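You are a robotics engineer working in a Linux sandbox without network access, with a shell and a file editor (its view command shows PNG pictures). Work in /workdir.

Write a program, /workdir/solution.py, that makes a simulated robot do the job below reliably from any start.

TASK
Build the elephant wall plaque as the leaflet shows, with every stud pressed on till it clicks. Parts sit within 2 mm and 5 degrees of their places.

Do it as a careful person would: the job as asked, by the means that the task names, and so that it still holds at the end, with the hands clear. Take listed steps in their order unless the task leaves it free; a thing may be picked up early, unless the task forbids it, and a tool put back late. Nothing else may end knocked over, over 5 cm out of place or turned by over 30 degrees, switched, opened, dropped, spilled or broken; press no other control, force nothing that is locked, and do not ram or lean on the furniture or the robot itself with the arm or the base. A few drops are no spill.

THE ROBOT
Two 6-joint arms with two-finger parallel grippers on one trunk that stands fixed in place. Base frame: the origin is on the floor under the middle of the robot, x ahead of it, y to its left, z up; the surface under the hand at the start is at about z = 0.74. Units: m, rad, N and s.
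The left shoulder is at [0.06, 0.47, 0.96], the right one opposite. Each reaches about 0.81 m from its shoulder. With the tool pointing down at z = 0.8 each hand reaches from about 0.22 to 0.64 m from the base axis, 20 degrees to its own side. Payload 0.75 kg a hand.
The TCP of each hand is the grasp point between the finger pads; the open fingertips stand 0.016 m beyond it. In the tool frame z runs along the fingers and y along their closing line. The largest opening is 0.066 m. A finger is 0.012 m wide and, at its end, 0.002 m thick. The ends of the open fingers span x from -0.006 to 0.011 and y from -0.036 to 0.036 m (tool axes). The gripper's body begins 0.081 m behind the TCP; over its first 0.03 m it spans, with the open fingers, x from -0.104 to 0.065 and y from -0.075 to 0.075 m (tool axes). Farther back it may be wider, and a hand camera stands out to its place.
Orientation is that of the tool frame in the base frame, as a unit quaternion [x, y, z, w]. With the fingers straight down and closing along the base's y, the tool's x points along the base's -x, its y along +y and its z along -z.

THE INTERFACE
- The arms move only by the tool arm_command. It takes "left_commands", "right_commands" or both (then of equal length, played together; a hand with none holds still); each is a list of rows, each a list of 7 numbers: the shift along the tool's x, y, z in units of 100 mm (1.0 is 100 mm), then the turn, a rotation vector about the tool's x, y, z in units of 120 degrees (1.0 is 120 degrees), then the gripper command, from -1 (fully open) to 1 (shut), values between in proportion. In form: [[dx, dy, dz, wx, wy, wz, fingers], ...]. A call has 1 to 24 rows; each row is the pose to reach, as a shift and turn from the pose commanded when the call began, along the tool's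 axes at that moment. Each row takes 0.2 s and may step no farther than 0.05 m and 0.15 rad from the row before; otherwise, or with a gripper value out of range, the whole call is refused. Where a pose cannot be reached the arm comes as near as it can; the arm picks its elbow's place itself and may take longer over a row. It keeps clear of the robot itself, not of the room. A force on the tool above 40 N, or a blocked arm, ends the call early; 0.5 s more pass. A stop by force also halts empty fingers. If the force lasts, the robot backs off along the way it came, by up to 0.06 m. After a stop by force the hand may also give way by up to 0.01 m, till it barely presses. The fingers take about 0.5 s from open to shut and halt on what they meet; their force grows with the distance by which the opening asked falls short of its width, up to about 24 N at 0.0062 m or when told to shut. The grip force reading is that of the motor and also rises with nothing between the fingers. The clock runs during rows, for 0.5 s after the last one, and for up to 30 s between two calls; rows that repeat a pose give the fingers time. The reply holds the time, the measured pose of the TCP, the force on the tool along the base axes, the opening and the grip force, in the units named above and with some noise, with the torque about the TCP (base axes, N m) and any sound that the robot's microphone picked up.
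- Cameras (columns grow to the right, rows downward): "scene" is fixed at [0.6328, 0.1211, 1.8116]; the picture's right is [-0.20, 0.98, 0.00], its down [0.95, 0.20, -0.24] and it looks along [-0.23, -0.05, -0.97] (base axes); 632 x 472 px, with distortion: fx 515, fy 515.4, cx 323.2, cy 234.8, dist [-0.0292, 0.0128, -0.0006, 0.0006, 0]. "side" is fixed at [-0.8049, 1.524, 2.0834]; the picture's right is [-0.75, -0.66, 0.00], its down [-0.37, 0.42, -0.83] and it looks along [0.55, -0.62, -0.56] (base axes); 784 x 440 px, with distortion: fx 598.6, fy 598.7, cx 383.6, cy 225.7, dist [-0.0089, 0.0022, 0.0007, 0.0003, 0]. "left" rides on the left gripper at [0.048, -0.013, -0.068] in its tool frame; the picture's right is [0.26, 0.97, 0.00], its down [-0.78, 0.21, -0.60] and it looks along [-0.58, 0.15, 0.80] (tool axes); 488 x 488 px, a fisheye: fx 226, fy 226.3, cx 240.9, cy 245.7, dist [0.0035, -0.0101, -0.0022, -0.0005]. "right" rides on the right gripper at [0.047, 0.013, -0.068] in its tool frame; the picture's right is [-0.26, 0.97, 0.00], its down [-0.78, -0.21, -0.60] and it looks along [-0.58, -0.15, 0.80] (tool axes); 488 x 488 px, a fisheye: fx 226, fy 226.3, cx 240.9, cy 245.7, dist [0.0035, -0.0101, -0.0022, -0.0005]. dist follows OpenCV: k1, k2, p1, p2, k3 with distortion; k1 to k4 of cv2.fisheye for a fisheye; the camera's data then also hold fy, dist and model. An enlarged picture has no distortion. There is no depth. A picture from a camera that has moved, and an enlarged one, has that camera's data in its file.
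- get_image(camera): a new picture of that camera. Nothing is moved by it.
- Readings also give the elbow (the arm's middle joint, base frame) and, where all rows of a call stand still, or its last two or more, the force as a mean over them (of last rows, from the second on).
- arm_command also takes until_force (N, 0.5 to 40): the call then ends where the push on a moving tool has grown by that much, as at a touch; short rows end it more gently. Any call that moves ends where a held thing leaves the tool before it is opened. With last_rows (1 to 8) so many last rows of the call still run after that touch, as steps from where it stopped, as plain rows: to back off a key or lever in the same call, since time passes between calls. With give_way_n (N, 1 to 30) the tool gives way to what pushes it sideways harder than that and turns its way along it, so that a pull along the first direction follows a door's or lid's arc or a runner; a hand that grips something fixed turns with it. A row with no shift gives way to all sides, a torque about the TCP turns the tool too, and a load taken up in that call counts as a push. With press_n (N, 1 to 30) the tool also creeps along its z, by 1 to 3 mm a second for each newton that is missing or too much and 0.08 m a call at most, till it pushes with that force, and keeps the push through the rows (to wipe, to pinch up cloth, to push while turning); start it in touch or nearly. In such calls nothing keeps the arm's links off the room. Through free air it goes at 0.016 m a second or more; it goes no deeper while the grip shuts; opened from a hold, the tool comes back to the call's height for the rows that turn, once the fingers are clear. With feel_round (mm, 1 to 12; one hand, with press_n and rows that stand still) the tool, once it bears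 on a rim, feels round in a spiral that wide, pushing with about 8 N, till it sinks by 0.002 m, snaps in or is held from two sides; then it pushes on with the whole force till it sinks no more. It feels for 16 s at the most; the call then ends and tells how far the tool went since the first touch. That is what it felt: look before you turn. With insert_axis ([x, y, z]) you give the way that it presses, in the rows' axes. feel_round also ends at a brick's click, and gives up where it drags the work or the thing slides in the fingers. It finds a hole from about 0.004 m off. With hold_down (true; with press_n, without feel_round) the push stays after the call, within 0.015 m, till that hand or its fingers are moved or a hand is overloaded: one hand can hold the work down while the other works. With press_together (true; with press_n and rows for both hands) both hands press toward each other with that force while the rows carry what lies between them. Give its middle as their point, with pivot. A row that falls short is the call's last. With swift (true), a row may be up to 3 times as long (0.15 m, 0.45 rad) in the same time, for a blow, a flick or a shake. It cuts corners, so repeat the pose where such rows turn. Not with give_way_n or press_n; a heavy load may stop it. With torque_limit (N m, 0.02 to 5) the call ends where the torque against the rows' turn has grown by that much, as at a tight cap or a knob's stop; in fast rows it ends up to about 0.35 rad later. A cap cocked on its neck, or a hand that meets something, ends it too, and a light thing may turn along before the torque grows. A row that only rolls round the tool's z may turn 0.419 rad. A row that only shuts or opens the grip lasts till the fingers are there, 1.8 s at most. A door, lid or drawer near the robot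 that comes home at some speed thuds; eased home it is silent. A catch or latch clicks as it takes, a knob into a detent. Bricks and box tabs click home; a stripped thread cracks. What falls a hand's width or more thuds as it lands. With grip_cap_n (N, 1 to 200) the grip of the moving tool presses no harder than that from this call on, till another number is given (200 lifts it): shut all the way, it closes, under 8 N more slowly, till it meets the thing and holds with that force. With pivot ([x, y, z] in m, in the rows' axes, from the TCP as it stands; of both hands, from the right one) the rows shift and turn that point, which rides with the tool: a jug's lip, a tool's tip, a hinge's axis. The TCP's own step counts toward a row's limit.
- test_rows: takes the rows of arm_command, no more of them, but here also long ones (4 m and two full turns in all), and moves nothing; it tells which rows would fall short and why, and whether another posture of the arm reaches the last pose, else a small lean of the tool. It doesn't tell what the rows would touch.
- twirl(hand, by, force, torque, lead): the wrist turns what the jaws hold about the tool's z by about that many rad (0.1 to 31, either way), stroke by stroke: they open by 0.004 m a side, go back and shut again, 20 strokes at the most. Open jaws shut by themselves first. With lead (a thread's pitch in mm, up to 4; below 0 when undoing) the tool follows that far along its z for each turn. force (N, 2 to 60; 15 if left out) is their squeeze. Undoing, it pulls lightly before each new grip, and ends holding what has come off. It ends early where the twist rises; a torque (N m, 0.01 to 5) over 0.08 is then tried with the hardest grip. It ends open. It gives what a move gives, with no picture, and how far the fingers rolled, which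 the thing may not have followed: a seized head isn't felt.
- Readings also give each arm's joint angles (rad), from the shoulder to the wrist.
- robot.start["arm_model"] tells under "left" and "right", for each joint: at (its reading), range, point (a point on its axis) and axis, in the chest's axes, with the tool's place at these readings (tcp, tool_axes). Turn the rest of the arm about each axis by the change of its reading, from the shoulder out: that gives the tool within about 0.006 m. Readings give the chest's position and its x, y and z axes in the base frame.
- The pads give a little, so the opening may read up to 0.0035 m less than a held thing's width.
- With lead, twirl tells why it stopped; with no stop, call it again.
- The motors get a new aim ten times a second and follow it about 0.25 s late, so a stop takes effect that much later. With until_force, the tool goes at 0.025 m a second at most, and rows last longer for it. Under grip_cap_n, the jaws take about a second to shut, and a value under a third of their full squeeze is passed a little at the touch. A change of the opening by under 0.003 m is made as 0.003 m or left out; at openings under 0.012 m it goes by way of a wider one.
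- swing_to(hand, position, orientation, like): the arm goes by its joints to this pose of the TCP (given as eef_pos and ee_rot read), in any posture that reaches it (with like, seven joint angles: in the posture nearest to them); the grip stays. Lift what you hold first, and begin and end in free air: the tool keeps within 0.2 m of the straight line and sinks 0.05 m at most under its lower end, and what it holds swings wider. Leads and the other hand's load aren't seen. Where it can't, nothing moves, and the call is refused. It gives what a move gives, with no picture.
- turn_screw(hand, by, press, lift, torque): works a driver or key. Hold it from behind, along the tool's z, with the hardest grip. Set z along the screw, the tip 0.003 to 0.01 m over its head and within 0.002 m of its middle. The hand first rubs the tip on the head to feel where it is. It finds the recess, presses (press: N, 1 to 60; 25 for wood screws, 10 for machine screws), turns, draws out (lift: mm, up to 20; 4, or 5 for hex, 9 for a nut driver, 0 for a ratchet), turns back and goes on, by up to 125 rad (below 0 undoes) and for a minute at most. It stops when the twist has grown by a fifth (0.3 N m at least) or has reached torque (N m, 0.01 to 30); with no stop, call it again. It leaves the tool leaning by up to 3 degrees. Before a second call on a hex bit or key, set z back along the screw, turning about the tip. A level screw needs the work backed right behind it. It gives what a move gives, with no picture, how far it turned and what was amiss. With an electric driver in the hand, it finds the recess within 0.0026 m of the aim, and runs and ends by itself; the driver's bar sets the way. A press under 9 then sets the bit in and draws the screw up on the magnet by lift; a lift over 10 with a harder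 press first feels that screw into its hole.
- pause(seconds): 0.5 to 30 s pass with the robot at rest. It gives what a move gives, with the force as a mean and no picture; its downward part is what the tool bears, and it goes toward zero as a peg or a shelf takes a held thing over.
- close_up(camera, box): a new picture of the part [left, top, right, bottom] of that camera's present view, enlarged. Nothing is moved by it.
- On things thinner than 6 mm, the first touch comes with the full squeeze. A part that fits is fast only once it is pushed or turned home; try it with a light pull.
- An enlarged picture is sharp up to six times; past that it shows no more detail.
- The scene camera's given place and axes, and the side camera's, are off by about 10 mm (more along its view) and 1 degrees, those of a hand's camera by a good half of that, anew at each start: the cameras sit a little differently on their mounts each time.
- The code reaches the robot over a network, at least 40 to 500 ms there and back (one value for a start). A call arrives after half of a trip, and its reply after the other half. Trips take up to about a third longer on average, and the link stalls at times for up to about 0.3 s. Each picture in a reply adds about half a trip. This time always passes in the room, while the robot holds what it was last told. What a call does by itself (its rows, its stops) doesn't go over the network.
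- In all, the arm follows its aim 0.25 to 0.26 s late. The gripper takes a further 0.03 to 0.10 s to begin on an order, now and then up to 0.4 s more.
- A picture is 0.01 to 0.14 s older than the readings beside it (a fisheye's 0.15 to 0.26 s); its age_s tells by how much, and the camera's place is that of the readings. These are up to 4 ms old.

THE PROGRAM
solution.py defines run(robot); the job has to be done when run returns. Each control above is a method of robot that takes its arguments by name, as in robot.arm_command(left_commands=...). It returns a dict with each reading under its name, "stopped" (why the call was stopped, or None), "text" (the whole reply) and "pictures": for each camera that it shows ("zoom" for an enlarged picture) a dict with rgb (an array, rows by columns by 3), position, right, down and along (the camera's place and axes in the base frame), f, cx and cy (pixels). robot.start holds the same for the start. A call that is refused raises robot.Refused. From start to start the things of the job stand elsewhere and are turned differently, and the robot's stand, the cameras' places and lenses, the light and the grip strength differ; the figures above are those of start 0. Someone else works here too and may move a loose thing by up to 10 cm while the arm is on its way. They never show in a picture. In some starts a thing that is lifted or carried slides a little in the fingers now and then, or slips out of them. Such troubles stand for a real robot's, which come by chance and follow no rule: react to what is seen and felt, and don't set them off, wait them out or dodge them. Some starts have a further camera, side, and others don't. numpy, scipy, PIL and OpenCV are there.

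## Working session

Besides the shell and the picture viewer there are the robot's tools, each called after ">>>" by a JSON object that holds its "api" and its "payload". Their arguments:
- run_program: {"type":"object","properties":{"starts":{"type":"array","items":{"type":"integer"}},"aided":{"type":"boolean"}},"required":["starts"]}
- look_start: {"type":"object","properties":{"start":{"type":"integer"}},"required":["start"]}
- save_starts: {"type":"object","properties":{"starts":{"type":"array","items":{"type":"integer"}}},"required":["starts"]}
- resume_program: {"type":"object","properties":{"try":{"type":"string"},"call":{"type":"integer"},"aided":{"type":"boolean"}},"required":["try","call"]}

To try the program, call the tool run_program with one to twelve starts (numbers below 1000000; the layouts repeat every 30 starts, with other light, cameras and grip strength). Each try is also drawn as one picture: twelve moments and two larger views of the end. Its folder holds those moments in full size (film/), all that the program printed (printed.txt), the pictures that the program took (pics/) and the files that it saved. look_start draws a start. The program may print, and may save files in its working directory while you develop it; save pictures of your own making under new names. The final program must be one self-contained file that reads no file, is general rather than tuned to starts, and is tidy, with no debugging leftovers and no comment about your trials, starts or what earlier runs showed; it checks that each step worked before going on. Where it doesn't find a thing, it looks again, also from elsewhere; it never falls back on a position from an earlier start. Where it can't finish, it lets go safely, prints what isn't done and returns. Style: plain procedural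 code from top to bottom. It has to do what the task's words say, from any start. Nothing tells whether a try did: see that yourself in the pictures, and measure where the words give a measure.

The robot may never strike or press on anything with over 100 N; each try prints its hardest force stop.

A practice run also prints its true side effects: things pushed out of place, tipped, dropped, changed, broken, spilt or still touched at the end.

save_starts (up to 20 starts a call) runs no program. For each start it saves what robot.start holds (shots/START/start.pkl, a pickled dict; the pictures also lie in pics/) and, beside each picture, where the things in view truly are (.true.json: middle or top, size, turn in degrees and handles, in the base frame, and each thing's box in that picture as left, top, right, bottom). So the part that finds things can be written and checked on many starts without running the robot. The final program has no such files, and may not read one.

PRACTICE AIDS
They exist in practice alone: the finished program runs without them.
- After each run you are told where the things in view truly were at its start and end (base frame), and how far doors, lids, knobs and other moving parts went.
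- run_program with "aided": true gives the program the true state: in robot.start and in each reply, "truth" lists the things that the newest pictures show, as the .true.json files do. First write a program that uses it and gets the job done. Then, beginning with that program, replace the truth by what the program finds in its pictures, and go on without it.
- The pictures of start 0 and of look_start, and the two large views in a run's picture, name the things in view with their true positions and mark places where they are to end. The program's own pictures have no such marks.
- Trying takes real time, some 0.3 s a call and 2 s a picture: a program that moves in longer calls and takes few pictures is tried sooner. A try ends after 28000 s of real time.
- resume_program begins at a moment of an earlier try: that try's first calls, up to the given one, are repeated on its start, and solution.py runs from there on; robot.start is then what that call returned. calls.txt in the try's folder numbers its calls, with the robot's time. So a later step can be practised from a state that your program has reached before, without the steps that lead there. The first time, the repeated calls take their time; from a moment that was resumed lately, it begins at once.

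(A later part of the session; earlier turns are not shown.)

View /workdir/runs/066_start115/film.png

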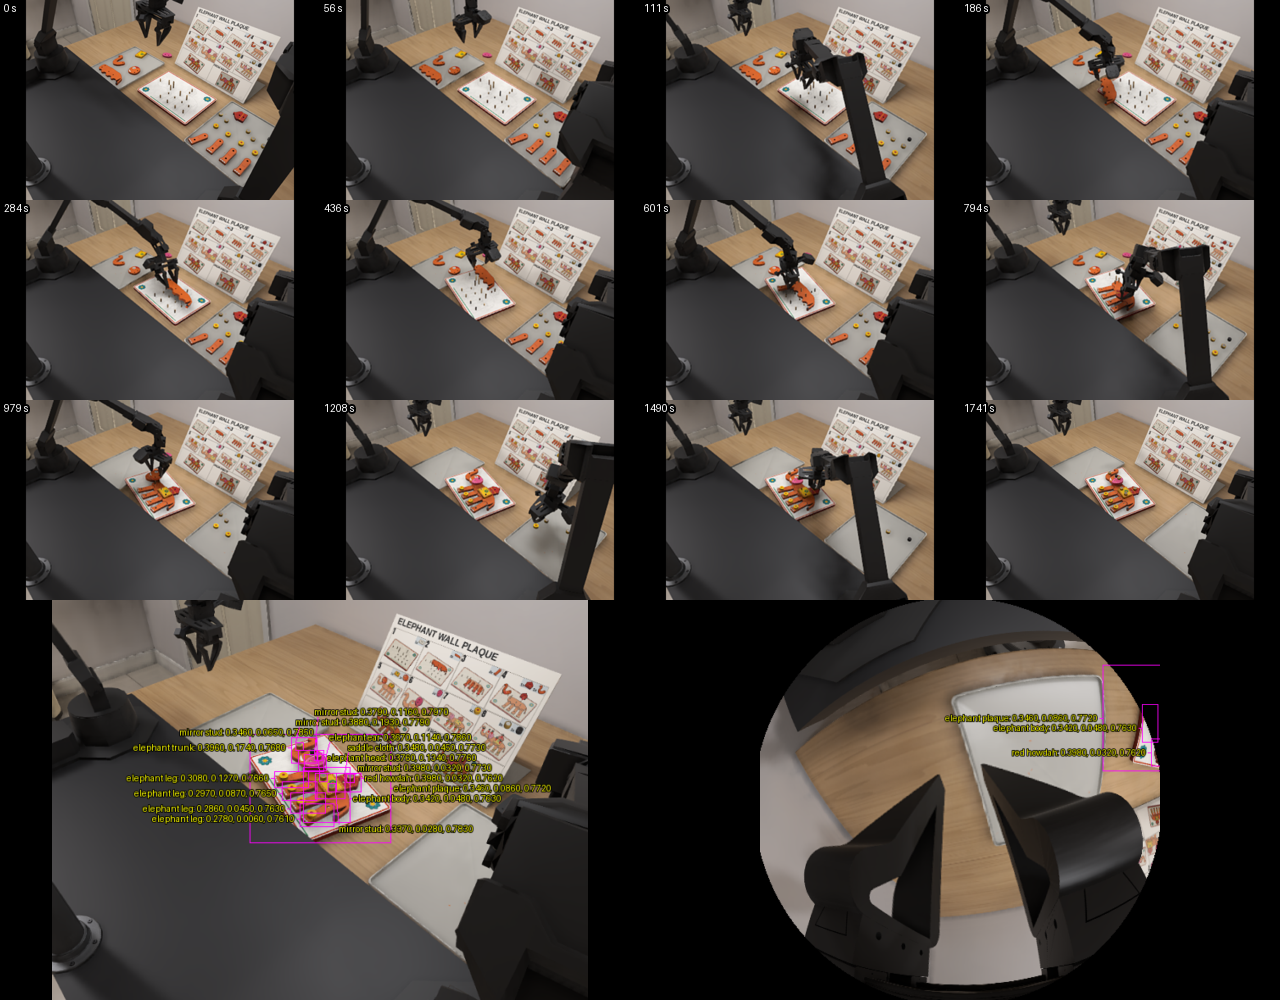

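View /workdir/runs/066_start88/film.png

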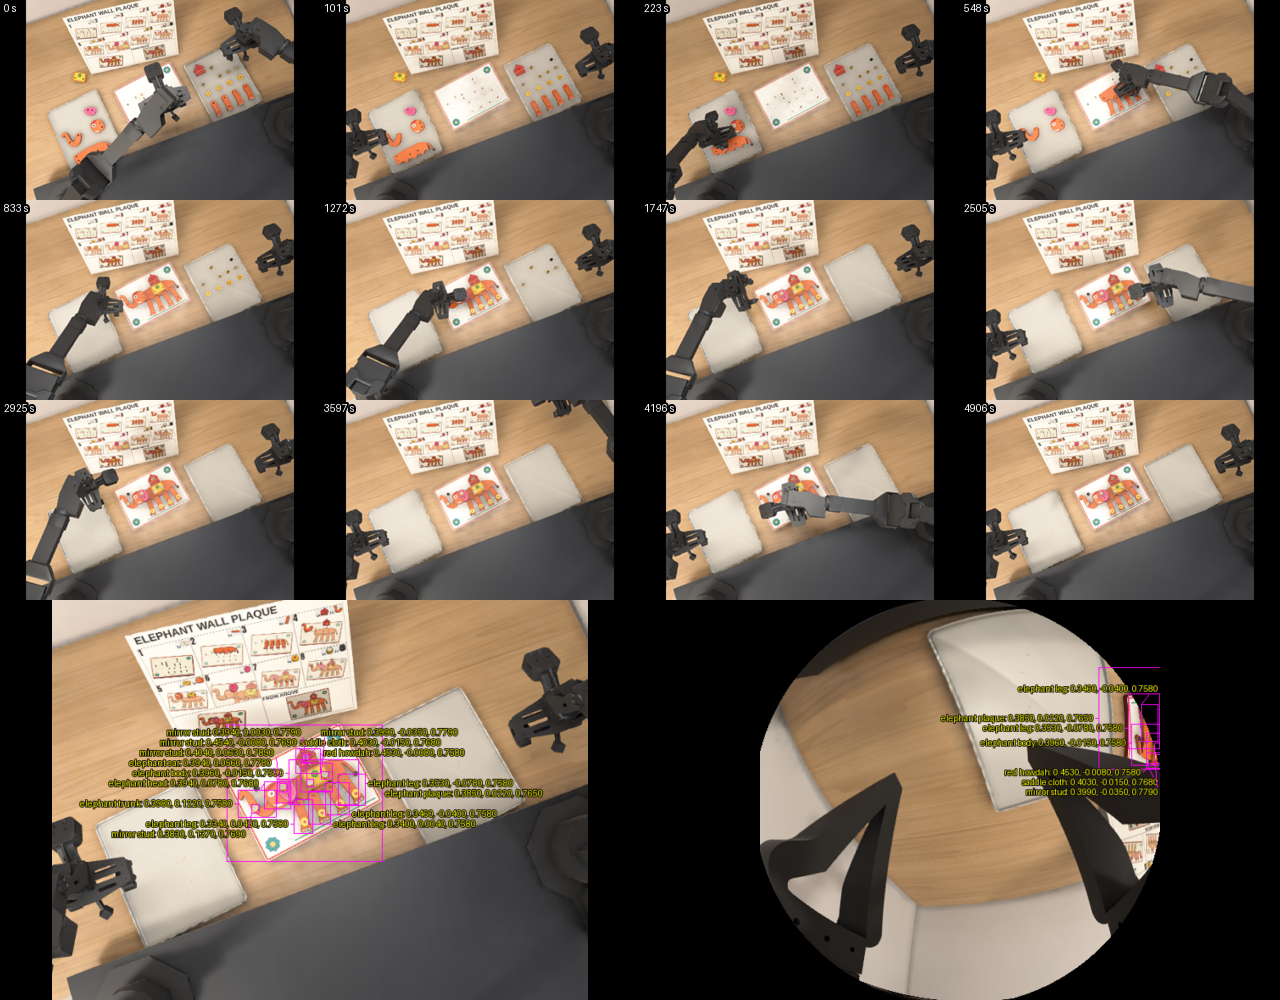

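```bash
cd /workdir && sed -n 1,585p src/s7_work.py | cut -c1-130 | head -c 29500
```

```text
# ---------------------------------------------------------------- finding things again

def look_at(robot, point, arms, shun=None, distance=220):
    """Brings one of these arms' cameras over a point, turned away from the pose shun.  Returns that arm."""
    poses, costs = [], []
    for yaw in np.radians(np.arange(0, 360, 30)):
        for lean in (-0.35, 0, 0.35):
            for slant in (0.25, 0.55):
                turn, ray = leaning((0, 0, 0), yaw, lean)[:3, :3], np.array([-np.sin(slant), 0, np.cos(slant)])
                poses.append(pose(turn, point - turn @ ([48, 0, -68] + distance * ray)))
                sameness = 0 if shun is None else turn[:, 1] @ shun[:3, 1]
                costs.append(20 * (1 + (turn @ ray)[2]) + 2 * slant + 4 * sameness)
    poses = np.array(poses)
    costs = np.array([costs + reach_costs(arm, poses, 0.3) for arm in arms])
    which, best = np.unravel_index(costs.argmin(), costs.shape)
    take_turn(robot, arms[which])
    travel(robot, arms[which], drawn_in(arms[which]["true"], poses[best]))
    return arms[which]


def forget(*things):
    WORK["loose"] = [other for other in WORK["loose"] if not any(other is thing for thing in things)]


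def look_round(robot, point):
    """Looks anew at the things round a point, and from a second side if any are missing."""
    forget(*[thing for thing in WORK["loose"] if norm(thing["T"][:2, 3] - point[:2]) < 60])
    point, shun = np.r_[point[:2], WORK["plaque"][2, 3]], None
    for _ in range(2):
        if any(lacking(kind) for kind in KIT):
            arm = look_at(robot, point, list(ARMS.values()), shun)
            grip(robot, arm, 66)
            search(robot, arm, [kind for kind in KIT if lacking(kind)], point, 190)
            shun = tool(arm)
    dbg("look round", point, " ".join("%s%.2f" % (t["kind"][:3], t["merit"]) for t in WORK["loose"]))  #D


def refind_plaque(robot, arm):
    """Measures the plaque from high above, wherever it has got to."""
    shun = None
    if arm["thing"] is None:
        grip(robot, arm, 66)
    for _ in range(3):
        look_at(robot, WORK["plaque"][:3, 3], [arm], shun)
        picture, shun = shoot(robot, arm), tool(arm)
        found = seek_plaque(picture, WORK["plaque"][2, 3])
        if found is not None:
            shift_plaque(found)
        if watch_plaque(picture):
            return
    raise RuntimeError("the plaque isn't to be seen")


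def choose(robot, kind):
    """The loose thing of this kind to take next.  If none is known, the table is searched."""
    for x, strips in ((420, (200, 340, 480)), (560, (120, 270, 420)), (300, (0, 170, 340)), (480, (0, 270, 560))):
        for arm in ARMS.values():
            if not known(kind):
                grip(robot, arm, 66)
                survey(robot, arm, strips, x)
    things = [thing for thing in WORK["loose"] if thing["kind"].endswith(kind)]
    if not things:
        WORK["loose"] = []
        WORK["dropped"].add(kind)
        raise RuntimeError(f"no {kind} is to be seen")
    return max(things, key=lambda thing: (thing["merit"] > WELL_SEEN, on_plaque(thing), thing["merit"]))


def on_plaque(thing):
    return (np.abs(carry(inv(WORK["plaque"]), thing["T"][:3, 3])[:2]) < KIT["plaque"]["line"].max(0)).all()


# ---------------------------------------------------------------- handling

LYING = (6, 6, 2, 0.01, 0.01, 0.15)         # how far a thing may be from where it was seen before
STANDING = (6, 6, 5, 0.05, 0.02, 0.15)      # the same, if it stands on its edge
HELD = (4, 4, 2, 0.08, 0.08, 0.12)          # how far it may have shifted in the fingers
PLACED = (1.5, 1.5, 6, 0.06, 0.06, 0.04)    # how far it may be from its seat on the pins
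HANDY = np.array([(345, -20), (455, 200)])  # the corners of the region where the plaque is easy to reach
LEEWAY = 34                                 # how far the plaque may be slid toward it


def room_for(T, width, thing):
    """How much wider than a thing the fingers may open with the tool at T."""
    return 2 * np.clip(elbow_room(T[None], np.array([width]), obstacles(thing))[0] - 1.5, 2, 9)


def mind_rim(picture, thing, index):
    """Makes the grasps dearer where a tray's rim is in the fingers' way.  Returns the room that one of them has."""
    poses, widths, _ = grasps(thing["kind"])
    room = elbow_room(thing["T"] @ poses, widths, rim_near(picture, thing))
    if room[index] < 4 and "rim" not in thing:
        thing["rim"] = np.maximum(7 - room, 0) ** 2 / 4
        raise RuntimeError(f"a tray's rim is in the way beside the {thing['kind']}")
    return room[index]


def distrust(thing):
    """Strikes a thing off the list, and asks for another look at where it seemed to be."""
    forget(thing)
    WORK["missed"].append(thing)
    WORK["doubt"] = thing["T"][:3, 3]


def find_again(robot, arm, picture, thing):
    """Measures a loose thing from close by.  One that is already fitted doesn't count."""
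    seen = measure(robot, arm, picture, thing["kind"], thing["T"], STANDING if thing["kind"].startswith(UP) else LYING)
    if seen is None or any(norm(gap(other["T"], seen)[:3]) < 6 for other in fitted()):
        distrust(thing)
        raise RuntimeError(f"the {thing['kind']} isn't where it was")
    thing["T"] = seen


def inspect(robot, thing, kind):
    """Looks closely whether a stud stands on its foot or on its top, or which way it lies on its side."""
    middle, fits = carry(thing["T"], (0, 0, -KIT[thing["kind"]]["thick"] / 2)), []
    arm = look_at(robot, middle, list(ARMS.values()), distance=155)
    grip(robot, arm, 66)
    closer = zoom(robot, arm, middle + lifted(circle((0, 0), 20)))
    for form in forms_of(kind):
        model, free = KIT[form], form.startswith(SIDE)
        for yaw in np.radians(np.arange(0, 360 if free else 1, 30)):
            T = raised(flat(*middle, yaw), model["thick"] / 2)
            prior = (T, (6, 6, 5, 0.01, 0.01, 0.3 if free else 1e-4))
            rough = refine(model, closer, T, [(10, 12), (6, 8), (3, 6), (2, 4)], prior, match_outline)["T"]
            starts = [rough @ flat(*spot) for spot in np.vstack([(0, 0), circle((0, 0), 0.8, 4)])]
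            fits.append(dict(most(refine(model, closer, T, RINGS, prior, match_rings) for T in starts), kind=form))
    fit = max(fits, key=lambda fit: fit["share"])
    closer["fit"] = (fit["kind"], fit); closer["asked"] = (kind, middle); dbg("INSPECT", thing["kind"], "->", fit["kind"], deg(fit
    if fit["share"] < 0.55:
        distrust(thing)
        raise RuntimeError(f"the {kind} isn't where it was")
    thing.pop("rim", None)
    thing.update(kind=fit["kind"], T=fit["T"], inspected=True)


def pick_up(robot, arm, thing, index):
    """Takes a loose thing by one of its grasps and lifts it."""
    kind, (poses, widths, _) = thing["kind"], grasps(thing["kind"])
    grasp, width = poses[index], widths[index]
    alike = norm(poses[:, :2, 3] - grasp[:2, 3], axis=1) / 8 + 3 * (1 - np.abs(poses[:, :2, 1] @ grasp[:2, 1])) < 1
    SHUNNED[kind, arm["hand"]] = SHUNNED.get((kind, arm["hand"]), 0) + 2 * alike
    take_turn(robot, arm)
    arm["opening"] = min(66, width + room_for(thing["T"] @ grasp, width, thing))
    travel(robot, arm, raised(thing["T"] @ grasp, 38))
    for height in (16, 0):
        picture = shoot(robot, arm)
        find_again(robot, arm, picture, thing)
        if height:
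            if not on_plaque(thing):
                arm["opening"] = min(arm["opening"], width + 2 * max(4, mind_rim(picture, thing, index) - 1.5))
            move(robot, arm, raised(thing["T"] @ grasp, height))
    WORK["doubt"] = thing["T"][:3, 3]
    left = sink(robot, arm, thing["T"] @ grasp, TIP, [9], 1.5)
    if left > 3:
        raise RuntimeError(f"the fingers don't get down beside the {kind}")
    grip(robot, arm, 0)
    dbg("picked", kind, "left %.1f" % left, "width %.1f/%.1f" % (arm["width"], width))  #D
    if not -4.5 < arm["width"] - width < 3:
        grip(robot, arm, width + 10)
        raise RuntimeError(f"the fingers have missed the {kind}")
    arm["load"], arm["thing"] = inv(tool(arm)) @ thing["T"], thing
    WORK["doubt"] = None
    thing.pop("rim", None)
    if not on_plaque(thing):
        WORK["vacant"].append(thing["T"][:2, 3])
    move(robot, arm, raised(tool(arm), 30))
    watch_load(robot, arm, shoot(robot, arm))


def pull_out(robot, thing):
    """Pulls a part away from the robot's stand with a fingertip in its middle hole, and a little back for room."""
    holes, corner = KIT[thing["kind"]]["holes"], TIP + [-4, 0, 0]
    hole, hook = lifted(holes[norm(holes, axis=1).argmin()]), leaning((-1, 0, 0), 0, LEANS[0]) @ flat(*-corner)
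    arm = ARMS["left" if thing["T"][1, 3] > 0 else "right"]
    take_turn(robot, arm)
    arm["opening"] = 66
    travel(robot, arm, raised(flat(*carry(thing["T"], hole)) @ hook, 35))
    find_again(robot, arm, shoot(robot, arm), thing)
    goal, arm["opening"] = flat(*carry(thing["T"], hole)) @ hook, 0
    WORK["doubt"] = thing["T"][:3, 3]
    move(robot, arm, raised(goal, 12))
    sink(robot, arm, raised(goal, -2.5), corner, [3.5], 1, 6.5)
    drag(robot, arm, (np.clip(282 - thing["T"][0, 3], 30, 60), 0))
    drag(robot, arm, (-12, 0))
    ease(robot, arm)
    move(robot, arm, raised(tool(arm), 45))
    forget(*[other for other in WORK["loose"] if norm(other["T"][:2, 3] - thing["T"][:2, 3]) < 150])
    WORK["doubt"] = None
    look_round(robot, thing["T"][:3, 3] + [80, 0, 0])


def bare_side(robot, arm):
    """On which side along the tool's y a part that is held on edge has its bare face.  The camera sees one face."""
    side, top = np.sign(arm["camera"][1, 3]), carry(arm["load"], [(0, along, 0) for along in range(-24, 25, 3)])
    face = carry(tool(arm), top + [0, side * THICK / 2, 7])
    painted = np.median(likeness_at(zoom(robot, arm, face), KIT[arm["thing"]["kind"]]["colour"], face))
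    dbg("FACE %.2f" % painted)  #D
    return -side if painted > 0.46 else side


def tipping_pose(arm, turn):
    """The pose in which a hand, turned from upright by this twist, has its load on or over a free spot of the table."""
    points, poses, options = obstacles(arm["thing"]), [], []
    back = 1.55 if "radius" in KIT[arm["thing"]["kind"]] else 1     # a stud that will lie on its side is taken again
    for yaw in np.radians(np.arange(0, 360, 10)):
        T = leaning((0, 0, 0), yaw) @ twist(turn)
        held = carry(T @ arm["load"], KIT[arm["thing"]["kind"]]["rims"].reshape(-1, 3))
        height = WORK["plaque"][2, 3] - min(held[:, 2].min() + 15, carry(T, BULK)[:, 2].min() - 6)
        poses.append(flat(*-held[:, :2].mean(0), height) @ T)
    step = 12 if arm["thing"]["kind"].endswith("stud") else 45
    around = np.vstack([(0, 0), circle((0, 0), step, 8), circle((0, 0), 2 * step, 8)])
    for spot in WORK["vacant"]:
        for shift in np.vstack([lifted(around), lifted(around, 14)]):
            ends, free = flat(*lifted(spot) + shift) @ poses, norm(points[:, :2] - spot - shift[:2], axis=1).min()
            way = [raised(ends @ twist(-share * turn), 70 * share ** 0.4) for share in np.linspace(0, back, 6)]
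            costs = reach_costs(arm, np.vstack(way + [raised(ends @ flat(z=-40), 70)]), 0.3).reshape(7, -1).max(0)
            brink = max(0, WORK["vacant"][0][0] - spot[0] - shift[0])      # toward the table's near edge
            costs += norm(shift * [1, 1, 3]) / 20 + (max(0, 60 - free) / 15) ** 2 + (brink / 10) ** 2
            for T in WORK["tipped"]:
                costs += 4 * (norm(ends[:, :3, 3] - T[:3, 3], axis=1) < 70) + 4 * (ends[:, :3, 2] @ T[:3, 2] > 0.8)
            costs[elbow_room(raised(ends, 6), np.zeros(len(ends)), points) < 0] = np.inf
            if np.isfinite(costs.min()):
                options.append((costs.min(), ends[costs.argmin()]))
    if not options:
        raise RuntimeError(f"there is no room to turn the {arm['thing']['kind']}")
    dbg("END %.1f" % min(cost for cost, _ in options), len(options))  #D
    return min(options, key=lambda option: option[0])[1]


def set_down(robot, arm, turn, opening):
    """Sets the held thing on a free spot with the hand turned from upright by this twist, and looks how it lies."""
    end = tipping_pose(arm, turn)
    dbg("END", end[:3, 3], end[:3, 2], posture(arm["true"], end))  #D
    above = raised(end @ twist(-turn), 70)
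    WORK["tipped"].append(end)
    travel(robot, arm, above, rest=0)
    move(robot, arm, raised(end, 45), raised(end, 20))
    sink(robot, arm, end, TIP, [], 3)
    ease(robot, arm)
    grip(robot, arm, opening)
    forget(arm["thing"])
    WORK["doubt"], WORK["tipped"], arm["load"], arm["thing"] = end[:3, 3], [], None, None
    move(robot, arm, raised(end @ flat(z=-40), 20), raised(end @ flat(z=-40), 70), above)
    clear_up(robot)


def take_cheapest(robot, thing, costs, limit):
    """Picks a thing up with the hand and the grasp that cost least.  Returns that arm and the grasp's lean."""
    which, index = np.unravel_index(costs.argmin(), costs.shape)
    arm, grasp = list(ARMS.values())[which], grasps(thing["kind"])[0][index]
    dbg("TAKE", thing["kind"], arm["hand"], "%.1f" % costs.min(), deg(thing["T"]), grasp[:3, 2], np.degrees(-np.arcsin(grasp[2, 0]
    if costs.min() > limit:
        distrust(thing)
        raise RuntimeError(f"no hand can take the {thing['kind']}")
    pick_up(robot, arm, thing, index)
    return arm, -np.arcsin(grasp[2, 0])


def stranded(thing, fallen):
    """Whether a thing lies so far out, or has fallen into so tight a spot, that only a last resort can take it."""
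    def least(margin):
        return min(taking_costs(arm, thing, obstacles(thing), margin).min() for arm in ARMS.values())

    far = all(norm(thing["T"][:3, 3] - arm["true"]["points"][1]) > 620 for arm in ARMS.values())
    return (far or fallen) and least(1) > LAST_RESORT and least(0) < 2 * LAST_RESORT


def fetch(robot, thing):
    """Takes a stranded thing as best it can and sets it down in the open."""
    costs = np.array([taking_costs(arm, thing, obstacles(thing), 0) for arm in ARMS.values()])
    arm, lean = take_cheapest(robot, thing, costs, 2 * LAST_RESORT)
    set_down(robot, arm, np.array([0, 0, 0, 0, -min(lean, 0.6), 0]), arm["width"] + 14)


def turn_over(robot, thing):
    """Takes a thing that lies on its face, edge or side, tips it past its balance and lets it topple.

    A stud is pinched with the hand leaning one way and set down with it leaning the other, a quarter turn on."""
    kind, poses, turn = thing["kind"], grasps(thing["kind"])[0], np.array([0, 0, 0, 0, -1.4, 0])
    costs = np.array([taking_costs(arm, thing, obstacles(thing)) for arm in ARMS.values()])
    on_face = kind.startswith(OVER) and not kind.endswith("stud")
    if on_face:     # it topples best where it hangs so far from the fingers that it reaches the table
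        hangs = np.array([carry(twist(turn) @ inv(T), KIT[kind]["rims"][0])[:, 2].max() for T in poses])
        costs += np.maximum(carry(twist(turn), BULK)[:, 2].max() + 15 - hangs, 0) / 4
    elif kind.startswith(SIDE):
        costs += 20 * (poses[:, 0, 2] > 0)      # these would stand it on its top
    arm, lean = take_cheapest(robot, thing, costs, LAST_RESORT)
    if kind.startswith(UP):
        turn = np.array([0, 0, 0, 0.85 * bare_side(robot, arm), 0, 0])
    elif not on_face:
        turn[4] = -0.73 if lean < 0 else 0.65
    set_down(robot, arm, turn, 66 if on_face else arm["width"] + 16)


def watch_load(robot, arm, picture):
    """Measures how the held thing sits in the fingers."""
    kind = arm["thing"]["kind"]
    seen = measure(robot, arm, picture, kind, tool(arm) @ arm["load"], HELD) if arm["width"] > 6 else None
    arm["thing"]["askew"] = seen is None
    if seen is None:
        raise RuntimeError(f"the {kind} has slipped")
    arm["load"] = inv(tool(arm)) @ seen


def overhang(arm):
    """How far the fingertips stand out below the held thing's foot."""
    corners = TIP + [(x, side * arm["width"] / 2, 0) for x in (-4, 6.5) for side in (1, -1)]
    return max(0, -carry(inv(arm["load"]), corners)[:, 2].min() - KIT[arm["thing"]["kind"]]["thick"])


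def easiest(arm, places):
    """Of several places on the plaque for the held thing, the easiest one for the hand."""
    poses = WORK["plaque"] @ np.array(places) @ inv(arm["load"])
    costs = reach_costs(arm, poses, 1)
    near = np.argsort(costs)[:60]
    room = np.array([elbow_room(poses[[k]], np.array([arm["width"]]), obstacles(arm["thing"]))[0] for k in near])
    roll = np.array([posture(arm["true"], poses[k])[5] for k in near])
    costs = costs[near] + (np.maximum(10 - room, 0) / 3) ** 2 + 0.1 * roll ** 2
    return places[near[costs.argmin()]], costs.min()


def hover(robot, arm, place, height):
    """Brings the held thing over a place on the plaque, which may have been moved.  Returns a picture from there."""
    travel(robot, arm, raised(WORK["plaque"] @ place @ inv(arm["load"]), height))
    picture = shoot(robot, arm)
    if not watch_plaque(picture):
        refind_plaque(robot, arm)
        travel(robot, arm, raised(WORK["plaque"] @ place @ inv(arm["load"]), height))
        picture = shoot(robot, arm)
        watch_plaque(picture, 2)
    return picture


def line_up(robot, arm, place, spread):
    """Looks at the plaque and at the held thing.  Returns the tool's pose that puts the thing at its place."""
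    picture = shoot(robot, arm)
    watch_plaque(picture, spread)
    watch_load(robot, arm, picture)
    return WORK["plaque"] @ place @ inv(arm["load"])


def let_go(robot, arm, height=32):
    """Opens the fingers a little and lifts them clear."""
    thing = arm["thing"]
    ease(robot, arm)
    thing["T"] = tool(arm) @ arm["load"]
    grip(robot, arm, arm["width"] + 1 + min(9, room_for(tool(arm), arm["width"] + 1, thing)))
    arm["load"] = arm["thing"] = None
    move(robot, arm, raised(tool(arm), height))


def lay_down(robot, arm, places):
    """Lays the held thing on the plaque, to be taken up anew, or else back where it was taken."""
    thing = arm["thing"]
    places = [place for place in places if all(norm(place[:2, 3] - spot) > 25 for spot in WORK["tried"])]
    place, cost = easiest(arm, places) if places and len(WORK["tried"]) != 3 else (None, np.inf)
    if not np.isfinite(cost):
        place = inv(WORK["plaque"]) @ thing["T"]
    WORK["tried"].append(place[:2, 3])
    if np.isfinite(cost):
        picture = hover(robot, arm, place, 45)
    else:
        travel(robot, arm, raised(thing["T"] @ inv(arm["load"]), 45))
        picture = shoot(robot, arm)
    seen = measure(robot, arm, picture, thing["kind"], tool(arm) @ arm["load"], HELD)
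    if seen is not None:
        arm["load"] = inv(tool(arm)) @ seen
    goal = raised(WORK["plaque"] @ place @ inv(arm["load"]), overhang(arm))
    move(robot, arm, raised(goal, 14))
    if sink(robot, arm, goal, arm["load"][:3, 3], [1], 2.5) > 5 and len(WORK["tried"]) < 4:
        raise RuntimeError(f"the {thing['kind']} can't be laid down there")
    WORK["tried"].clear()
    let_go(robot, arm)
    thing["T"] = flat(*thing["T"][:2, 3], (WORK["plaque"] @ place)[2, 3], yaw_of(thing["T"]))


def hole_heights(kind, T, place):
    """How far each hole of a thing at T is above its seat, and how far off its pin."""
    holes = lifted(KIT[kind]["holes"], -KIT[kind]["thick"])
    misses = carry(inv(WORK["plaque"]) @ T, holes) - carry(place, holes)
    return misses[:, 2], norm(misses[:, :2], axis=1)


def put_on(robot, arm, place, pins):
    """Lowers the held thing over its pins, as far as it slides."""
    kind = arm["thing"]["kind"]
    model, foot = KIT[kind], place[2, 3] - KIT[kind]["thick"]
    enough, seat, skid, slant = (1.5, 0, np.inf, 0.025) if "marks" in model else (2, 1.2, 1.4, 0.045)
    gates = np.array([PINS[pin][2] - foot for pin in pins])
    lead = lifted(np.average(model["holes"], 0, gates ** 4), -model["thick"])
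    watch_load(robot, arm, hover(robot, arm, place, max(gates.max() + 14, 55 - foot)))
    goal, height = WORK["plaque"] @ place @ inv(arm["load"]), gates.max() + 7
    for offset in ((0, 0), (0, 0), (0, 0), (0.7, 0), (-0.4, 0.6), (-0.4, -0.6)):
        dbg("overhang %.1f" % overhang(arm))  #D
        if overhang(arm) > gates.min() - 3.5 or not np.isfinite(reach_costs(arm, goal[None], 1, 0)[0]):
            raise RuntimeError(f"the {kind} sits too badly in the fingers")
        for _ in range(3):
            rising = tool(arm)[2, 3] < goal[2, 3] + height + 4
            move(robot, arm, *[raised(goal, height + 6)] * int(rising), raised(goal, height))
            goal = line_up(robot, arm, place, 1)
            turn = gap(tool(arm), goal)[3:]
            dbg("lined up", deg(inv(WORK["plaque"] @ place) @ tool(arm) @ arm["load"]))  #D
            if norm(turn[:2]) < slant and abs(turn[2]) * np.ptp(model["holes"], axis=0).max() < 0.8:
                break
        descent = flat(*offset, seat) @ goal, carry(arm["load"], lead), list(gates - seat), 0.6, 8, skid
        left = sink(robot, arm, *descent)
        if np.abs(left + seat - gates + 0.9).min() < 1.3:
            wriggle(robot, arm, descent[1])
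            left = sink(robot, arm, *descent)
        if left < enough and hole_heights(kind, tool(arm) @ arm["load"], place)[1].max() < skid + 0.6:
            return
        ease(robot, arm)
        goal = line_up(robot, arm, place, 1.5)
        heights, misses = hole_heights(kind, tool(arm) @ arm["load"], place)
        dbg("STUCK", heights, deg(inv(WORK["plaque"] @ place) @ tool(arm) @ arm["load"]))  #D
        if (heights.max() < enough + 1 or (heights < gates - 3).all()) and misses.max() < skid:
            return
        height = gates.max() + 6 if "radius" in model else min(heights.max(), gates.max()) + 6
    WORK["doubt"] = (WORK["plaque"] @ place)[:3, 3]
    raise RuntimeError(f"the {kind} doesn't go on its pins")


def push_on(robot, arm, thing, near, force, depth):
    """Pushes a thing down with a corner of the shut fingertips, as near to a point of its top as there is room."""
    model = KIT[thing["kind"]]
    if "marks" in model:
        spots = np.mgrid[-90:90:4, -40:40:4].reshape(2, -1).T
        spots = spots[[depth_in(model["edge"], spot) > 4.5 for spot in spots]]
    else:
        spots = near[None] / max(1, norm(near) / (model["radius"] - 3))
    spots = carry(thing["T"], lifted(spots[np.argsort(norm(spots - near, axis=1))[:30]]))
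    poses, corners, costs = [], [], []
    for yaw in np.radians(np.arange(0, 360, 20)):
        for lean in LEANS[LEANS != 0]:
            turn, corner = leaning((0, 0, 0), yaw, lean)[:3, :3], TIP + [6.5 if lean > 0 else -4, 0, 0]
            poses += [pose(turn, spot - turn @ corner) for spot in spots]
            corners += [corner] * len(spots)
            costs += list(0.2 * np.arange(len(spots)) + (lean / 0.3) ** 2 - turn[:, 1] @ tool(arm)[:3, 1])
    poses = np.array(poses)
    room = elbow_room(poses, np.zeros(len(poses)), obstacles(thing))
    costs = costs + reach_costs(arm, poses, 0.6) + 3 * np.maximum(3 - room, 0)
    goal, corner = poses[costs.argmin()], corners[costs.argmin()]
    dbg("push on %.1f lean %.0f" % (costs.min(), np.degrees(np.arcsin(goal[2, 0]))))  #D
    arm["opening"] = 0
    move(robot, arm, raised(goal, 36), raised(goal, 10))
    sink(robot, arm, raised(goal, -1.5), corner, [2.5], 1, 4.5)
    press(robot, arm, corner, force, depth)
    move(robot, arm, raised(tool(arm), 35), rest=0)
    grip(robot, arm, 50)


def make_sure(robot, arm, thing, place, pins, clicks):
    """Looks whether a thing is on its pins, and pushes a part down to its seat and a stud till it clicks."""
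    kind = thing["kind"]
    is_stud = "radius" in KIT[kind]
    gates = np.array([PINS[pin][2] for pin in pins]) - place[2, 3] + KIT[kind]["thick"]
    for attempt in range(5):
        if is_stud and WORK["clicks"] > clicks:
            return
        picture = shoot(robot, arm)
        watch_plaque(picture, 2)
        seen = measure(robot, arm, picture, kind, WORK["plaque"] @ place, PLACED)
        seen = measure(robot, arm, picture, kind, thing["T"], PLACED) if seen is None else seen
        if seen is None:
            break
        thing["T"] = seen
        heights, misses = hole_heights(kind, seen, place)
        dbg("CHECK", kind, heights, misses)  #D
        if misses.max() > 2 + 0.1 * heights.max() or (heights > gates - 1).any():
            break
        if (attempt > 0 and heights.max() < 0.65) if is_stud else heights.max() < 1.3:
            return
        near = np.average(KIT[kind]["holes"], 0, np.maximum(heights, 0.1) ** 2)
        if is_stud:
            near = carry(inv(seen) @ WORK["plaque"], place[:3, 3] + [0, 0, heights[0]])[:2]
        push_on(robot, arm, thing, near, 29 if is_stud else 14, heights.max() + 5)
    if is_stud and WORK["clicks"] > clicks:
        return
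    WORK["doubt"] = thing["T"][:3, 3] if seen is None else None
    raise RuntimeError(f"the {kind} doesn't sit at its place")


def advance(robot, kind, place, pins):
    """Takes a thing one leg of its way.  Says whether it now sits at its place."""
    slide_plaque(robot)
    thing = choose(robot, kind)
    if kind in WORK["dropped"] and kind.endswith("stud") and "inspected" not in thing:
        inspect(robot, thing, kind)
    if stranded(thing, kind in WORK["dropped"]):
        fetch(robot, thing)
        return False
    if thing["kind"] != kind:
        turn_over(robot, thing)
        return False
    cost, arm, index, end = plan(thing, place)
    dbg("PLAN", kind, arm["hand"], "%.1f" % cost, np.degrees(-np.arcsin(grasps(kind)[0][index][2, 0])).round(), "final" if end is 
    if cost > 8 and thing["T"][0, 3] < 265 and "marks" in KIT[kind] and not on_plaque(thing):
        pull_out(robot, thing)
        return False
    if cost > LAST_RESORT:
        distrust(thing)
        forget(*filter(on_plaque, WORK["loose"]))
        raise RuntimeError(f"no hand can bring the {kind} to its place")
    pick_up(robot, arm, thing, index)
    SHUNNED.clear()
    if end is not place:
        lay_down(robot, arm, turns_of(kind, end))
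        return False
    place, clicks = easiest(arm, turns_of(kind, place))[0], WORK["clicks"]
    put_on(robot, arm, place, pins)
    let_go(robot, arm)
    make_sure(robot, arm, thing, place, pins, clicks)
    WORK["fitted"].append((kind, place))
    forget(thing, *[other for other in WORK["loose"] if other["kind"].endswith(kind) and not needed(kind)])
    return True


def clear_up(robot):
    """After a trouble: empties the hands, lifts them, and looks again where things may have changed."""
    for arm in ARMS.values():
        ease(robot, arm)
        if flipped(arm):
            park(robot, arm)
        if arm["thing"] is not None and arm["width"] > 6:
            lay_down(robot, arm, resting_places(arm["thing"]["kind"], obstacles(arm["thing"])))
        elif arm["thing"] is not None:
            WORK["doubt"] = (tool(arm) @ arm["load"])[:3, 3]
            WORK["dropped"].add(arm["thing"]["kind"])
            forget(arm["thing"])
            arm["load"] = arm["thing"] = None
        if headroom(arm, tool(arm)) > 5:
            move(robot, arm, raised(tool(arm), headroom(arm, tool(arm))))
    point, WORK["doubt"] = WORK["doubt"], None
    if point is not None:
        look_round(robot, point)


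def hardest_place():
    """The cost of reaching the hardest of the places that are still open."""
    places = [(grasps(kind), place_of(kind, layers, pins)) for kind, layers, pins in STEPS[len(WORK["fitted"]):]]
    return max(min((own + reach_costs(arm, WORK["plaque"] @ place @ poses, 1)).min() for arm in ARMS.values())
               for (poses, _, own), place in places)


def plaque_shift():
    """How the plaque should be slid into easier reach: no more than LEEWAY in all, unless a place is out of reach."""
    here, slid = WORK["plaque"][:2, 3], sum(WORK["slides"], np.zeros(2))
    wanted = slid + LEEWAY * np.sign(np.clip(here, *HANDY) - here)
    shift = wanted / max(1, norm(wanted) / max(LEEWAY, norm(slid))) - slid
    if norm(shift) < 15 and hardest_place() > 30:
        return np.clip(HANDY.mean(0) - here, -30, 30)
    return shift


def slide_plaque(robot):
    """Slides the plaque, if need be, by a pin near its middle or by the cloth that sits on that pin."""
    shift, places = plaque_shift(), dict(WORK["fitted"])
    if norm(shift) < 15 or len(WORK["slides"]) > 5:
        return
    WORK["slides"].append(np.zeros(2))
    kind, handle = ("cloth", places["cloth"]) if "cloth" in places else ("pin", flat(*PINS["front back"]))
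    poses, widths, own = grasps(kind)
    ends = [end @ WORK["plaque"] @ handle @ poses for end in (flat(), flat(*shift))]
    costs = np.array([own + widths / 5 + sum(reach_costs(arm, end, 0.5) for end in ends) for arm in ARMS.values()])
    which, index = np.unravel_index(costs.argmin(), costs.shape)
    arm, grasp, opening = list(ARMS.values())[which], handle @ poses[index], min(66, widths[index] + 18)
    dbg("SLIDE", kind, shift, "%.1f" % costs.min(), deg(WORK["plaque"]))  #D
    take_turn(robot, arm)
    arm["opening"] = opening
    travel(robot, arm, raised(WORK["plaque"] @ grasp, 45))
    if watch_plaque(shoot(robot, arm)):
        move(robot, arm, raised(WORK["plaque"] @ grasp, 22))
        if sink(robot, arm, WORK["plaque"] @ grasp, TIP, [15], 1.5) < 4:
            grip(robot, arm, 0)
            start = tool(arm)
            drag(robot, arm, shift)
            ease(robot, arm)
            WORK["slides"][-1] = shift
            WORK["plaque"] = flat(*gap(start, tool(arm))[:2]) @ WORK["plaque"]
            grip(robot, arm, openi
```

```bash
cd /workdir && cat src/s7_work.py | tail -c +29400; cat src/s9_run.py; grep -v "arm_command$\|get_image$" runs/066_start88/calls.txt | awk '$2>1300 && $2<1800' | head -20; ls runs/066_start88/pics | sed -n '820,824p'
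```

```text
k(robot, arm, WORK["plaque"] @ grasp, TIP, [15], 1.5) < 4:
            grip(robot, arm, 0)
            start = tool(arm)
            drag(robot, arm, shift)
            ease(robot, arm)
            WORK["slides"][-1] = shift
            WORK["plaque"] = flat(*gap(start, tool(arm))[:2]) @ WORK["plaque"]
            grip(robot, arm, opening)
        move(robot, arm, raised(tool(arm), 45))
    refind_plaque(robot, arm)


# ---------------------------------------------------------------- the job

def get_ready(robot):
    """Finds the plaque, learns the arms' errors on it and finds the things in the trays."""
    left, right = ARMS.values()
    WORK["plaque"] = find_plaque(robot)
    calibrate(robot, left)
    survey(robot, left, (200, 340, 480))
    for _ in range(3):      # the arms agree only if the plaque has stayed put meanwhile
        calibrate(robot, right)
        before = WORK["plaque"]
        refind_plaque(robot, left)
        dbg("agree", gap(before, WORK["plaque"])[:3])  #D
        if norm(gap(before, WORK["plaque"])[:2]) < 6:
            break
    survey(robot, right, (200, 340, 480))


def build(robot):
    """Works through the leaflet.  Stops at a step that fails in all its tries."""
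    for kind, layers, pins in STEPS[len(WORK["fitted"]):]:
        snapshot()  #D
        troubled = False
        for _ in range(14):
            try:
                if troubled:
                    clear_up(robot)
                    troubled = False
                if advance(robot, kind, place_of(kind, layers, pins), pins):
                    break
            except (RuntimeError, robot.Refused) as trouble:
                print(f"Trying again: {trouble}.")
                dbg("TROUBLE", trouble)  #D
                troubled = True
        else:
            return


def run(robot):
    set_up(robot)
    try:
        get_ready(robot)
        build(robot)
    except (RuntimeError, robot.Refused) as trouble:
        print(f"Giving up: {trouble}.")
    for _ in range(5):
        try:
            clear_up(robot)
            for arm in ARMS.values():
                park(robot, arm)
            break
        except (RuntimeError, robot.Refused) as trouble:
            print(f"The hands aren't drawn back yet: {trouble}.")
    missing = [kind for kind, _, _ in STEPS[len(WORK["fitted"]):]]
    print("Not fitted: " + ", ".join(missing) + "." if missing else "The plaque is built.")
841 1307.2 s close_up
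846 1324.2 s close_up
849 1327.1 s close_up
866 1347.8 s close_up
869 1351.0 s close_up
880 1364.7 s close_up
909 1417.0 s close_up
912 1419.9 s close_up
920 1429.8 s close_up
925 1447.2 s close_up
928 1450.8 s close_up
941 1467.9 s close_up
961 1504.7 s close_up
964 1507.6 s close_up
972 1517.6 s close_up
975 1525.8 s close_up
978 1528.7 s close_up
995 1550.6 s close_up
1015 1580.7 s close_up
1018 1583.6 s close_up
1570_zoom.png
1571_zoom.json
1571_zoom.png
1573_right.json
1573_right.png
```

```bash
cd /workdir && sed -n '1000,1075p' runs/066_start88/calls.txt | awk '{printf "%s:%s:%s ", $1,$2,substr($4,1,3)}'; echo; ls runs/066_start88/pics | grep png | awk -F_ '$1>=1000 && $1<=1085' | tr '\n' ' '; cat src/s4_move.py | grep -v "#D$" | sed -n 1,242p
```

```text
1000:1559.2:arm 1001:1560.5:arm 1002:1561.8:arm 1003:1563.1:arm 1004:1564.3:arm 1005:1565.6:arm 1006:1566.9:arm 1007:1568.3:arm 1008:1569.6:arm 1009:1570.9:arm 1010:1572.2:arm 1011:1573.5:arm 1012:1575.4:arm 1013:1579.7:arm 1014:1580.1:get 1015:1580.7:clo 1016:1582.6:arm 1017:1582.9:get 1018:1583.6:clo 1019:1585.1:arm 1020:1586.4:arm 1021:1587.6:arm 1022:1589.3:arm 1023:1591.2:arm 1024:1591.5:get 1025:1592.2:clo 1026:1596.6:arm 1027:1596.9:get 1028:1598.7:clo 1029:1600.7:arm 1030:1601.1:get 1031:1601.7:clo 1032:1603.3:arm 1033:1604.6:arm 1034:1605.9:arm 1035:1607.2:arm 1036:1608.5:arm 1037:1609.8:arm 1038:1611.2:arm 1039:1612.5:arm 1040:1614.2:arm 1041:1616.2:arm 1042:1616.6:get 1043:1617.2:clo 1044:1619.9:arm 1045:1621.4:arm 1046:1622.7:arm 1047:1623.9:arm 1048:1625.2:arm 1049:1626.5:arm 1050:1627.9:arm 1051:1629.2:arm 1052:1630.5:arm 1053:1631.8:arm 1054:1633.1:arm 1055:1634.8:arm 1056:1639.8:arm 1057:1640.1:get 1058:1640.7:clo 1059:1642.6:arm 1060:1643.0:get 1061:1643.5:clo 1062:1645.0:arm 1063:1646.2:arm 1064:1647.5:arm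 1065:1649.3:arm 1066:1651.2:arm 1067:1651.5:get 1068:1652.2:clo 1069:1658.2:arm 1070:1659.5:arm 1071:1660.0:get 1072:1662.2:clo 1073:1664.1:arm 1074:1664.6:get 1075:1665.3:clo 
1002_right.png 1003_zoom.png 1023_right.png 1024_zoom.png 1026_right.png 1027_zoom.png 1034_right.png 1035_zoom.png 1037_right.png 1038_zoom.png 1040_right.png 1041_zoom.png 1057_right.png 1058_zoom.png 1078_right.png 1079_zoom.png 1081_right.png 1082_zoom.png 

# ---------------------------------------------------------------- moving

ARMS = {}       # for each hand: its chain as told and as calibrated, its camera, its readings and its last command
SHUNNED = {}    # for a kind of thing and a hand: an added cost for each grasp, after a trouble
WORK = {
    "plaque": None,             # its pose
    "loose": [],                # the things that are yet to be fitted
    "fitted": [],               # kinds and their places on the plaque
    "clicks": 0,                # how many were heard
    "doubt": None,              # a place that needs another look
    "tried": [],                # places where the held thing couldn't be laid down
    "tipped": [],               # poses in which it couldn't be tipped over
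    "missed": [],               # things that a close look didn't bear out
    "dropped": set(),           # the kinds that have fallen out of the fingers
    "vacant": [],               # places off the plaque from which things were taken
    "slides": [],               # how far the hands have slid the plaque, each time
}


def set_up(robot):
    for hand in ("left", "right"):
        chain = read_chain(robot.start, hand)
        lens = robot.start["pictures"][hand]
        mount = inv(read_tool(robot.start, hand)) @ read_camera(lens)
        ARMS[hand] = {"hand": hand, "told": chain, "true": chain, "mount": mount, "camera": mount,
                      "lens": lens, "opening": 66, "way": np.zeros(6), "load": None, "thing": None}
    note(robot.start)
    for arm in ARMS.values():
        arm["aim"] = arm["q"] + sag(arm, arm["q"])[0]
    for model in KIT.values():
        if "marks" in model:
            prepare(model)


def note(reply):
    """Keeps a reply's readings.  The joint angles are coarse, so the tool's pose is blended into them."""
    for hand, arm in ARMS.items():
        q = np.array(reply[hand + "_joint angles"])[JOINTS]
        T, jacobian = forward(arm["told"], q)
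        weights = 0.0007 / np.repeat([0.1, 0.0008], 3)
        rows, misses = jacobian * weights[:, None], gap(T, read_tool(reply, hand)) * weights
        arm["q"] = q + np.linalg.solve(rows.T @ rows + np.eye(6), rows.T @ misses)
        arm["width"], arm["push"] = 1000 * reply[hand + "_gripper_width"], reply[hand + "_ft_force"][2]
    WORK["clicks"] += any(sound in str(reply.get("heard", "")) for sound in ("snap", "click"))


def tool(arm):
    return forward(arm["true"], arm["q"])[0]


def sag(arm, q):
    """How far each joint's command has to lie beyond q for the arm's weight, and how far for its friction."""
    lever = -forward(arm["told"], q)[1][2, 1] / 500
    return (np.array([0, 9.8 - 29.4 * lever, -9, 0, 0, 0]) / 1000,
            np.array([5.5, 15.2 * lever - 2.8, 7, 2, 2.5, 4.5]) / 1000)


def play(robot, arm, aims):
    """Sends joint commands as rows, split where a step would be too long.  Returns the last reply."""
    path = [arm["aim"]]
    for aim in aims:
        step = gap(forward(arm["told"], path[-1])[0], forward(arm["told"], aim)[0])
        path += list(np.linspace(path[-1], aim, int(max(norm(step[:3]) / 42, norm(step[3:]) / 0.135)) + 2)[1:])
    for first in range(1, len(path), 24):
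        base = inv(forward(arm["told"], arm["aim"])[0])
        steps = [untwist(base @ forward(arm["told"], aim)[0]) for aim in path[first:first + 24]]
        rows = [np.r_[v[:3] / 100, v[3:] / np.radians(120), 1 - arm["opening"] / 33] for v in steps]
        reply = robot.arm_command(**{arm["hand"] + "_commands": np.round(rows, 5).tolist()})
        note(reply)
        arm["aim"] = arm["q"] if reply["stopped"] else path[first:first + 24][-1]
        for reason in [reply[key] for key in reply if "out of reach" in key]:
            arm["aim"], reply = arm["q"] + sag(arm, arm["q"])[0], dict(reply, stopped=reason)
        if reply["stopped"]:
            break
    return reply


def move(robot, arm, *goals, rest=3):
    """Takes the tool along straight lines through these poses, and lets it come to rest."""
    path, aims = [arm["q"]], []
    for goal in goals:
        path += line(arm["true"], path[-1], goal)
    for before, q in zip(path, path[1:]):
        arm["way"] = np.clip(arm["way"] + (q - before) / 0.002, -1, 1)
        weight, friction = sag(arm, q)
        aims.append(q + weight + arm["way"] * friction)
    stopped = play(robot, arm, aims + aims[-1:] * rest)["stopped"]
    if "robot's body" in str(stopped):      # close to its stand the robot lets an arm go no further
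        play(robot, arm, [solve(arm["told"], flat(x=35) @ forward(arm["told"], arm["aim"])[0], arm["aim"])] * 4)
    if stopped or np.abs(arm["q"] - path[-1]).max() > 0.3:
        raise RuntimeError(f"the {arm['hand']} arm didn't get to its goal ({stopped or 'it went astray'})")
    if rest:
        weight, friction = sag(arm, arm["q"])
        slack = np.clip(arm["aim"] - arm["q"] - weight, -friction - 0.008, friction + 0.008)
        arm["aim"] = arm["q"] + weight + 0.6 * slack + 0.4 * arm["way"] * friction


def nudge(robot, arm, shift):
    """Shifts the command without any turn, which the arm follows most truly."""
    count = int(norm(shift) / 8) + 1
    start = forward(arm["told"], arm["aim"])[0]
    shift = start[:3, :3] @ forward(arm["true"], arm["aim"])[0][:3, :3].T @ shift
    aims = [solve(arm["told"], flat(*shift * (k + 1) / count) @ start, arm["aim"]) for k in range(count)]
    return play(robot, arm, aims + aims[-1:])


def ease(robot, arm):
    """Takes the push off whatever the tool bears on."""
    play(robot, arm, [arm["q"] + sag(arm, arm["q"])[0]] * 2)


def grip(robot, arm, opening):
    arm["opening"] = np.clip(opening, 0, 66)
    return play(robot, arm, [arm["aim"]] * 3)


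def sink(robot, arm, goal, point, gates, room, force=7, skid=np.inf):
    """Lowers the tool to goal, or till the push reads force (N) or makes it skid.  Returns the height that is left.

    It steers a point that rides with the tool.  A gate is a height at which something could be met;
    there the point has to be in line to within room."""
    waits = []
    for _ in range(48):
        T, jacobian = forward(arm["true"], arm["q"])
        miss = carry(goal, point) - carry(T, point)
        height, miss = -miss[2], miss * [1, 1, 0]
        if height < 0.7 or arm["push"] > force + max(0, stretch(arm["true"], T) - 520) / 25:
            break
        if arm["push"] > 5.5 and norm(miss) > skid and height < max(gates):
            break
        if gates and height < max(gates) - 2:
            miss = miss * max(0, 1 - 0.4 / (norm(miss) + 1e-9))
        gate = max([gate for gate in gates if gate < height + 1], default=None)
        if gate is None:
            drop = min(height + 0.3, np.clip(stretch(arm["true"], T) / 70, 3.5, 7) if arm["push"] < 5 else 3)
        elif height > gate + 5:
            drop = min(height - gate - 3.5, 7)
        elif norm(miss) > room and waits.count(gate) < 9:
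            drop, waits = 0.4 * (height > gate + 1.6), waits + [gate]
        else:
            drop = min(max(height - gate, 0) + 3, height + 0.3)
        across = jacobian[:3, 0] / norm(jacobian[:3, 0])
        shift = np.clip(0.45 * miss, -3, 3) - [0, 0, drop]
        if abs(miss @ across) > 0.25:
            way = np.sign(miss @ across)
            shift += (way - arm["way"][0]) * 0.0039 * jacobian[:3, 0]
            arm["way"][0] = way
        if nudge(robot, arm, shift)["stopped"]:
            raise RuntimeError(f"the {arm['hand']} arm was stopped on its way down")
    return height


def bearing_on(arm, point, forces):
    """How far beyond its place each soft joint has to be commanded for these forces at a point of the tool."""
    T, jacobian = forward(arm["true"], arm["q"])
    return np.asarray(forces) @ (jacobian[:3] + np.cross(jacobian[3:].T, T[:3, :3] @ point).T) / STIFFNESS


def wriggle(robot, arm, point):
    """Bears lightly on a point of the tool and leans to all sides, so that a hole slips over its pin's bevel."""
    slack = arm["q"] + sag(arm, arm["q"])[0]
    leans = np.vstack([circle((0, 0), 1.6, 14), np.zeros((2, 2))])
    play(robot, arm, list(slack + bearing_on(arm, point, lifted(leans, -10))))


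def press(robot, arm, point, force, depth):
    """Pushes a point of the tool straight down, harder each time, till a click, this force (N) or this depth."""
    clicks, start, slack, sunk = WORK["clicks"], tool(arm), arm["aim"] - arm["q"], 0
    for push in np.arange(4, force + 8, 4):
        aim = solve(arm["true"], raised(start, -sunk), arm["q"]) + slack + bearing_on(arm, point, (0, 0, -push))
        reply = play(robot, arm, [aim] * 2)
        sunk = carry(start, point)[2] - carry(tool(arm), point)[2]
        if reply["stopped"] or WORK["clicks"] > clicks or arm["push"] > force or sunk > depth:
            break
    ease(robot, arm)


def drag(robot, arm, shift):
    """Moves the tool level in small steps, with whatever it bears on.  Stops if it jams."""
    goal = flat(*shift, -0.3) @ tool(arm)
    for _ in range(24):
        miss = gap(tool(arm), goal)[:3]
        done = miss[:2] @ shift < 2 * norm(shift) or arm["push"] > 21
        if done or nudge(robot, arm, np.clip(0.7 * miss, -4, 4))["stopped"]:
            break


def headroom(arm, T):
    """How far the tool has to rise from T for the fingertips and the held thing to clear all pins."""
    lowest = carry(T, TIP)[2]
    if arm["thing"] is not None:
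        rims = carry(T @ arm["load"], KIT[arm["thing"]["kind"]]["rims"].reshape(-1, 3))
        lowest = min(lowest, rims[:, 2].min() + 5) - arm["thing"].get("askew", 0) * np.ptp(rims, axis=0).max() / 3
    return max(0, WORK["plaque"][2, 3] + 62 - lowest)


def travel(robot, arm, goal, rest=3):
    """Goes up, across and down to goal.  A wide turn is made over the near half of the table."""
    start, stops = tool(arm), []
    wide = norm(gap(start, goal)[3:]) > 0.5
    for T in (start, goal):
        T = raised(T, headroom(arm, T))
        stops.append([T, flat(x=(np.clip(T[0, 3], 285, WORK["plaque"][0, 3] - 20) - T[0, 3]) * wide) @ T])
    way = [start] + stops[0] + stops[1][::-1] + [goal]
    move(robot, arm, *[T for before, T in zip(way, way[1:]) if T is goal or norm(gap(before, T)) > 2], rest=rest)


def flipped(arm):
    return arm["q"][4] < 0 or abs(arm["q"][3]) > 2 or tool(arm)[2, 2] > -0.4


def park(robot, arm):
    """Takes a hand up and back to its own side, out of the other's way.  A wrist that has flipped is swung back."""
    home = leaning(arm["told"]["points"][1] * [1, 0.9, 0] + [240, 0, 950])
    if flipped(arm):
        nudge(robot, arm, np.array([0, 0, 100]))
        note(robot.swing_to(hand=arm["hand"], position=(home[:3, 3] / 1000).tolist(), orientation=[0, 1, 0, 0],
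                            like=np.insert(posture(arm["told"], home), 2, 0).tolist()))
        arm["aim"] = posture(arm["told"], home)
    elif norm(gap(tool(arm), home)[:3]) > 30:
        if WORK["plaque"] is None:
            move(robot, arm, home, rest=0)
        else:
            travel(robot, arm, home, rest=0)


def take_turn(robot, arm):
    for other in ARMS.values():
        if other is not arm:
            park(robot, other)
```

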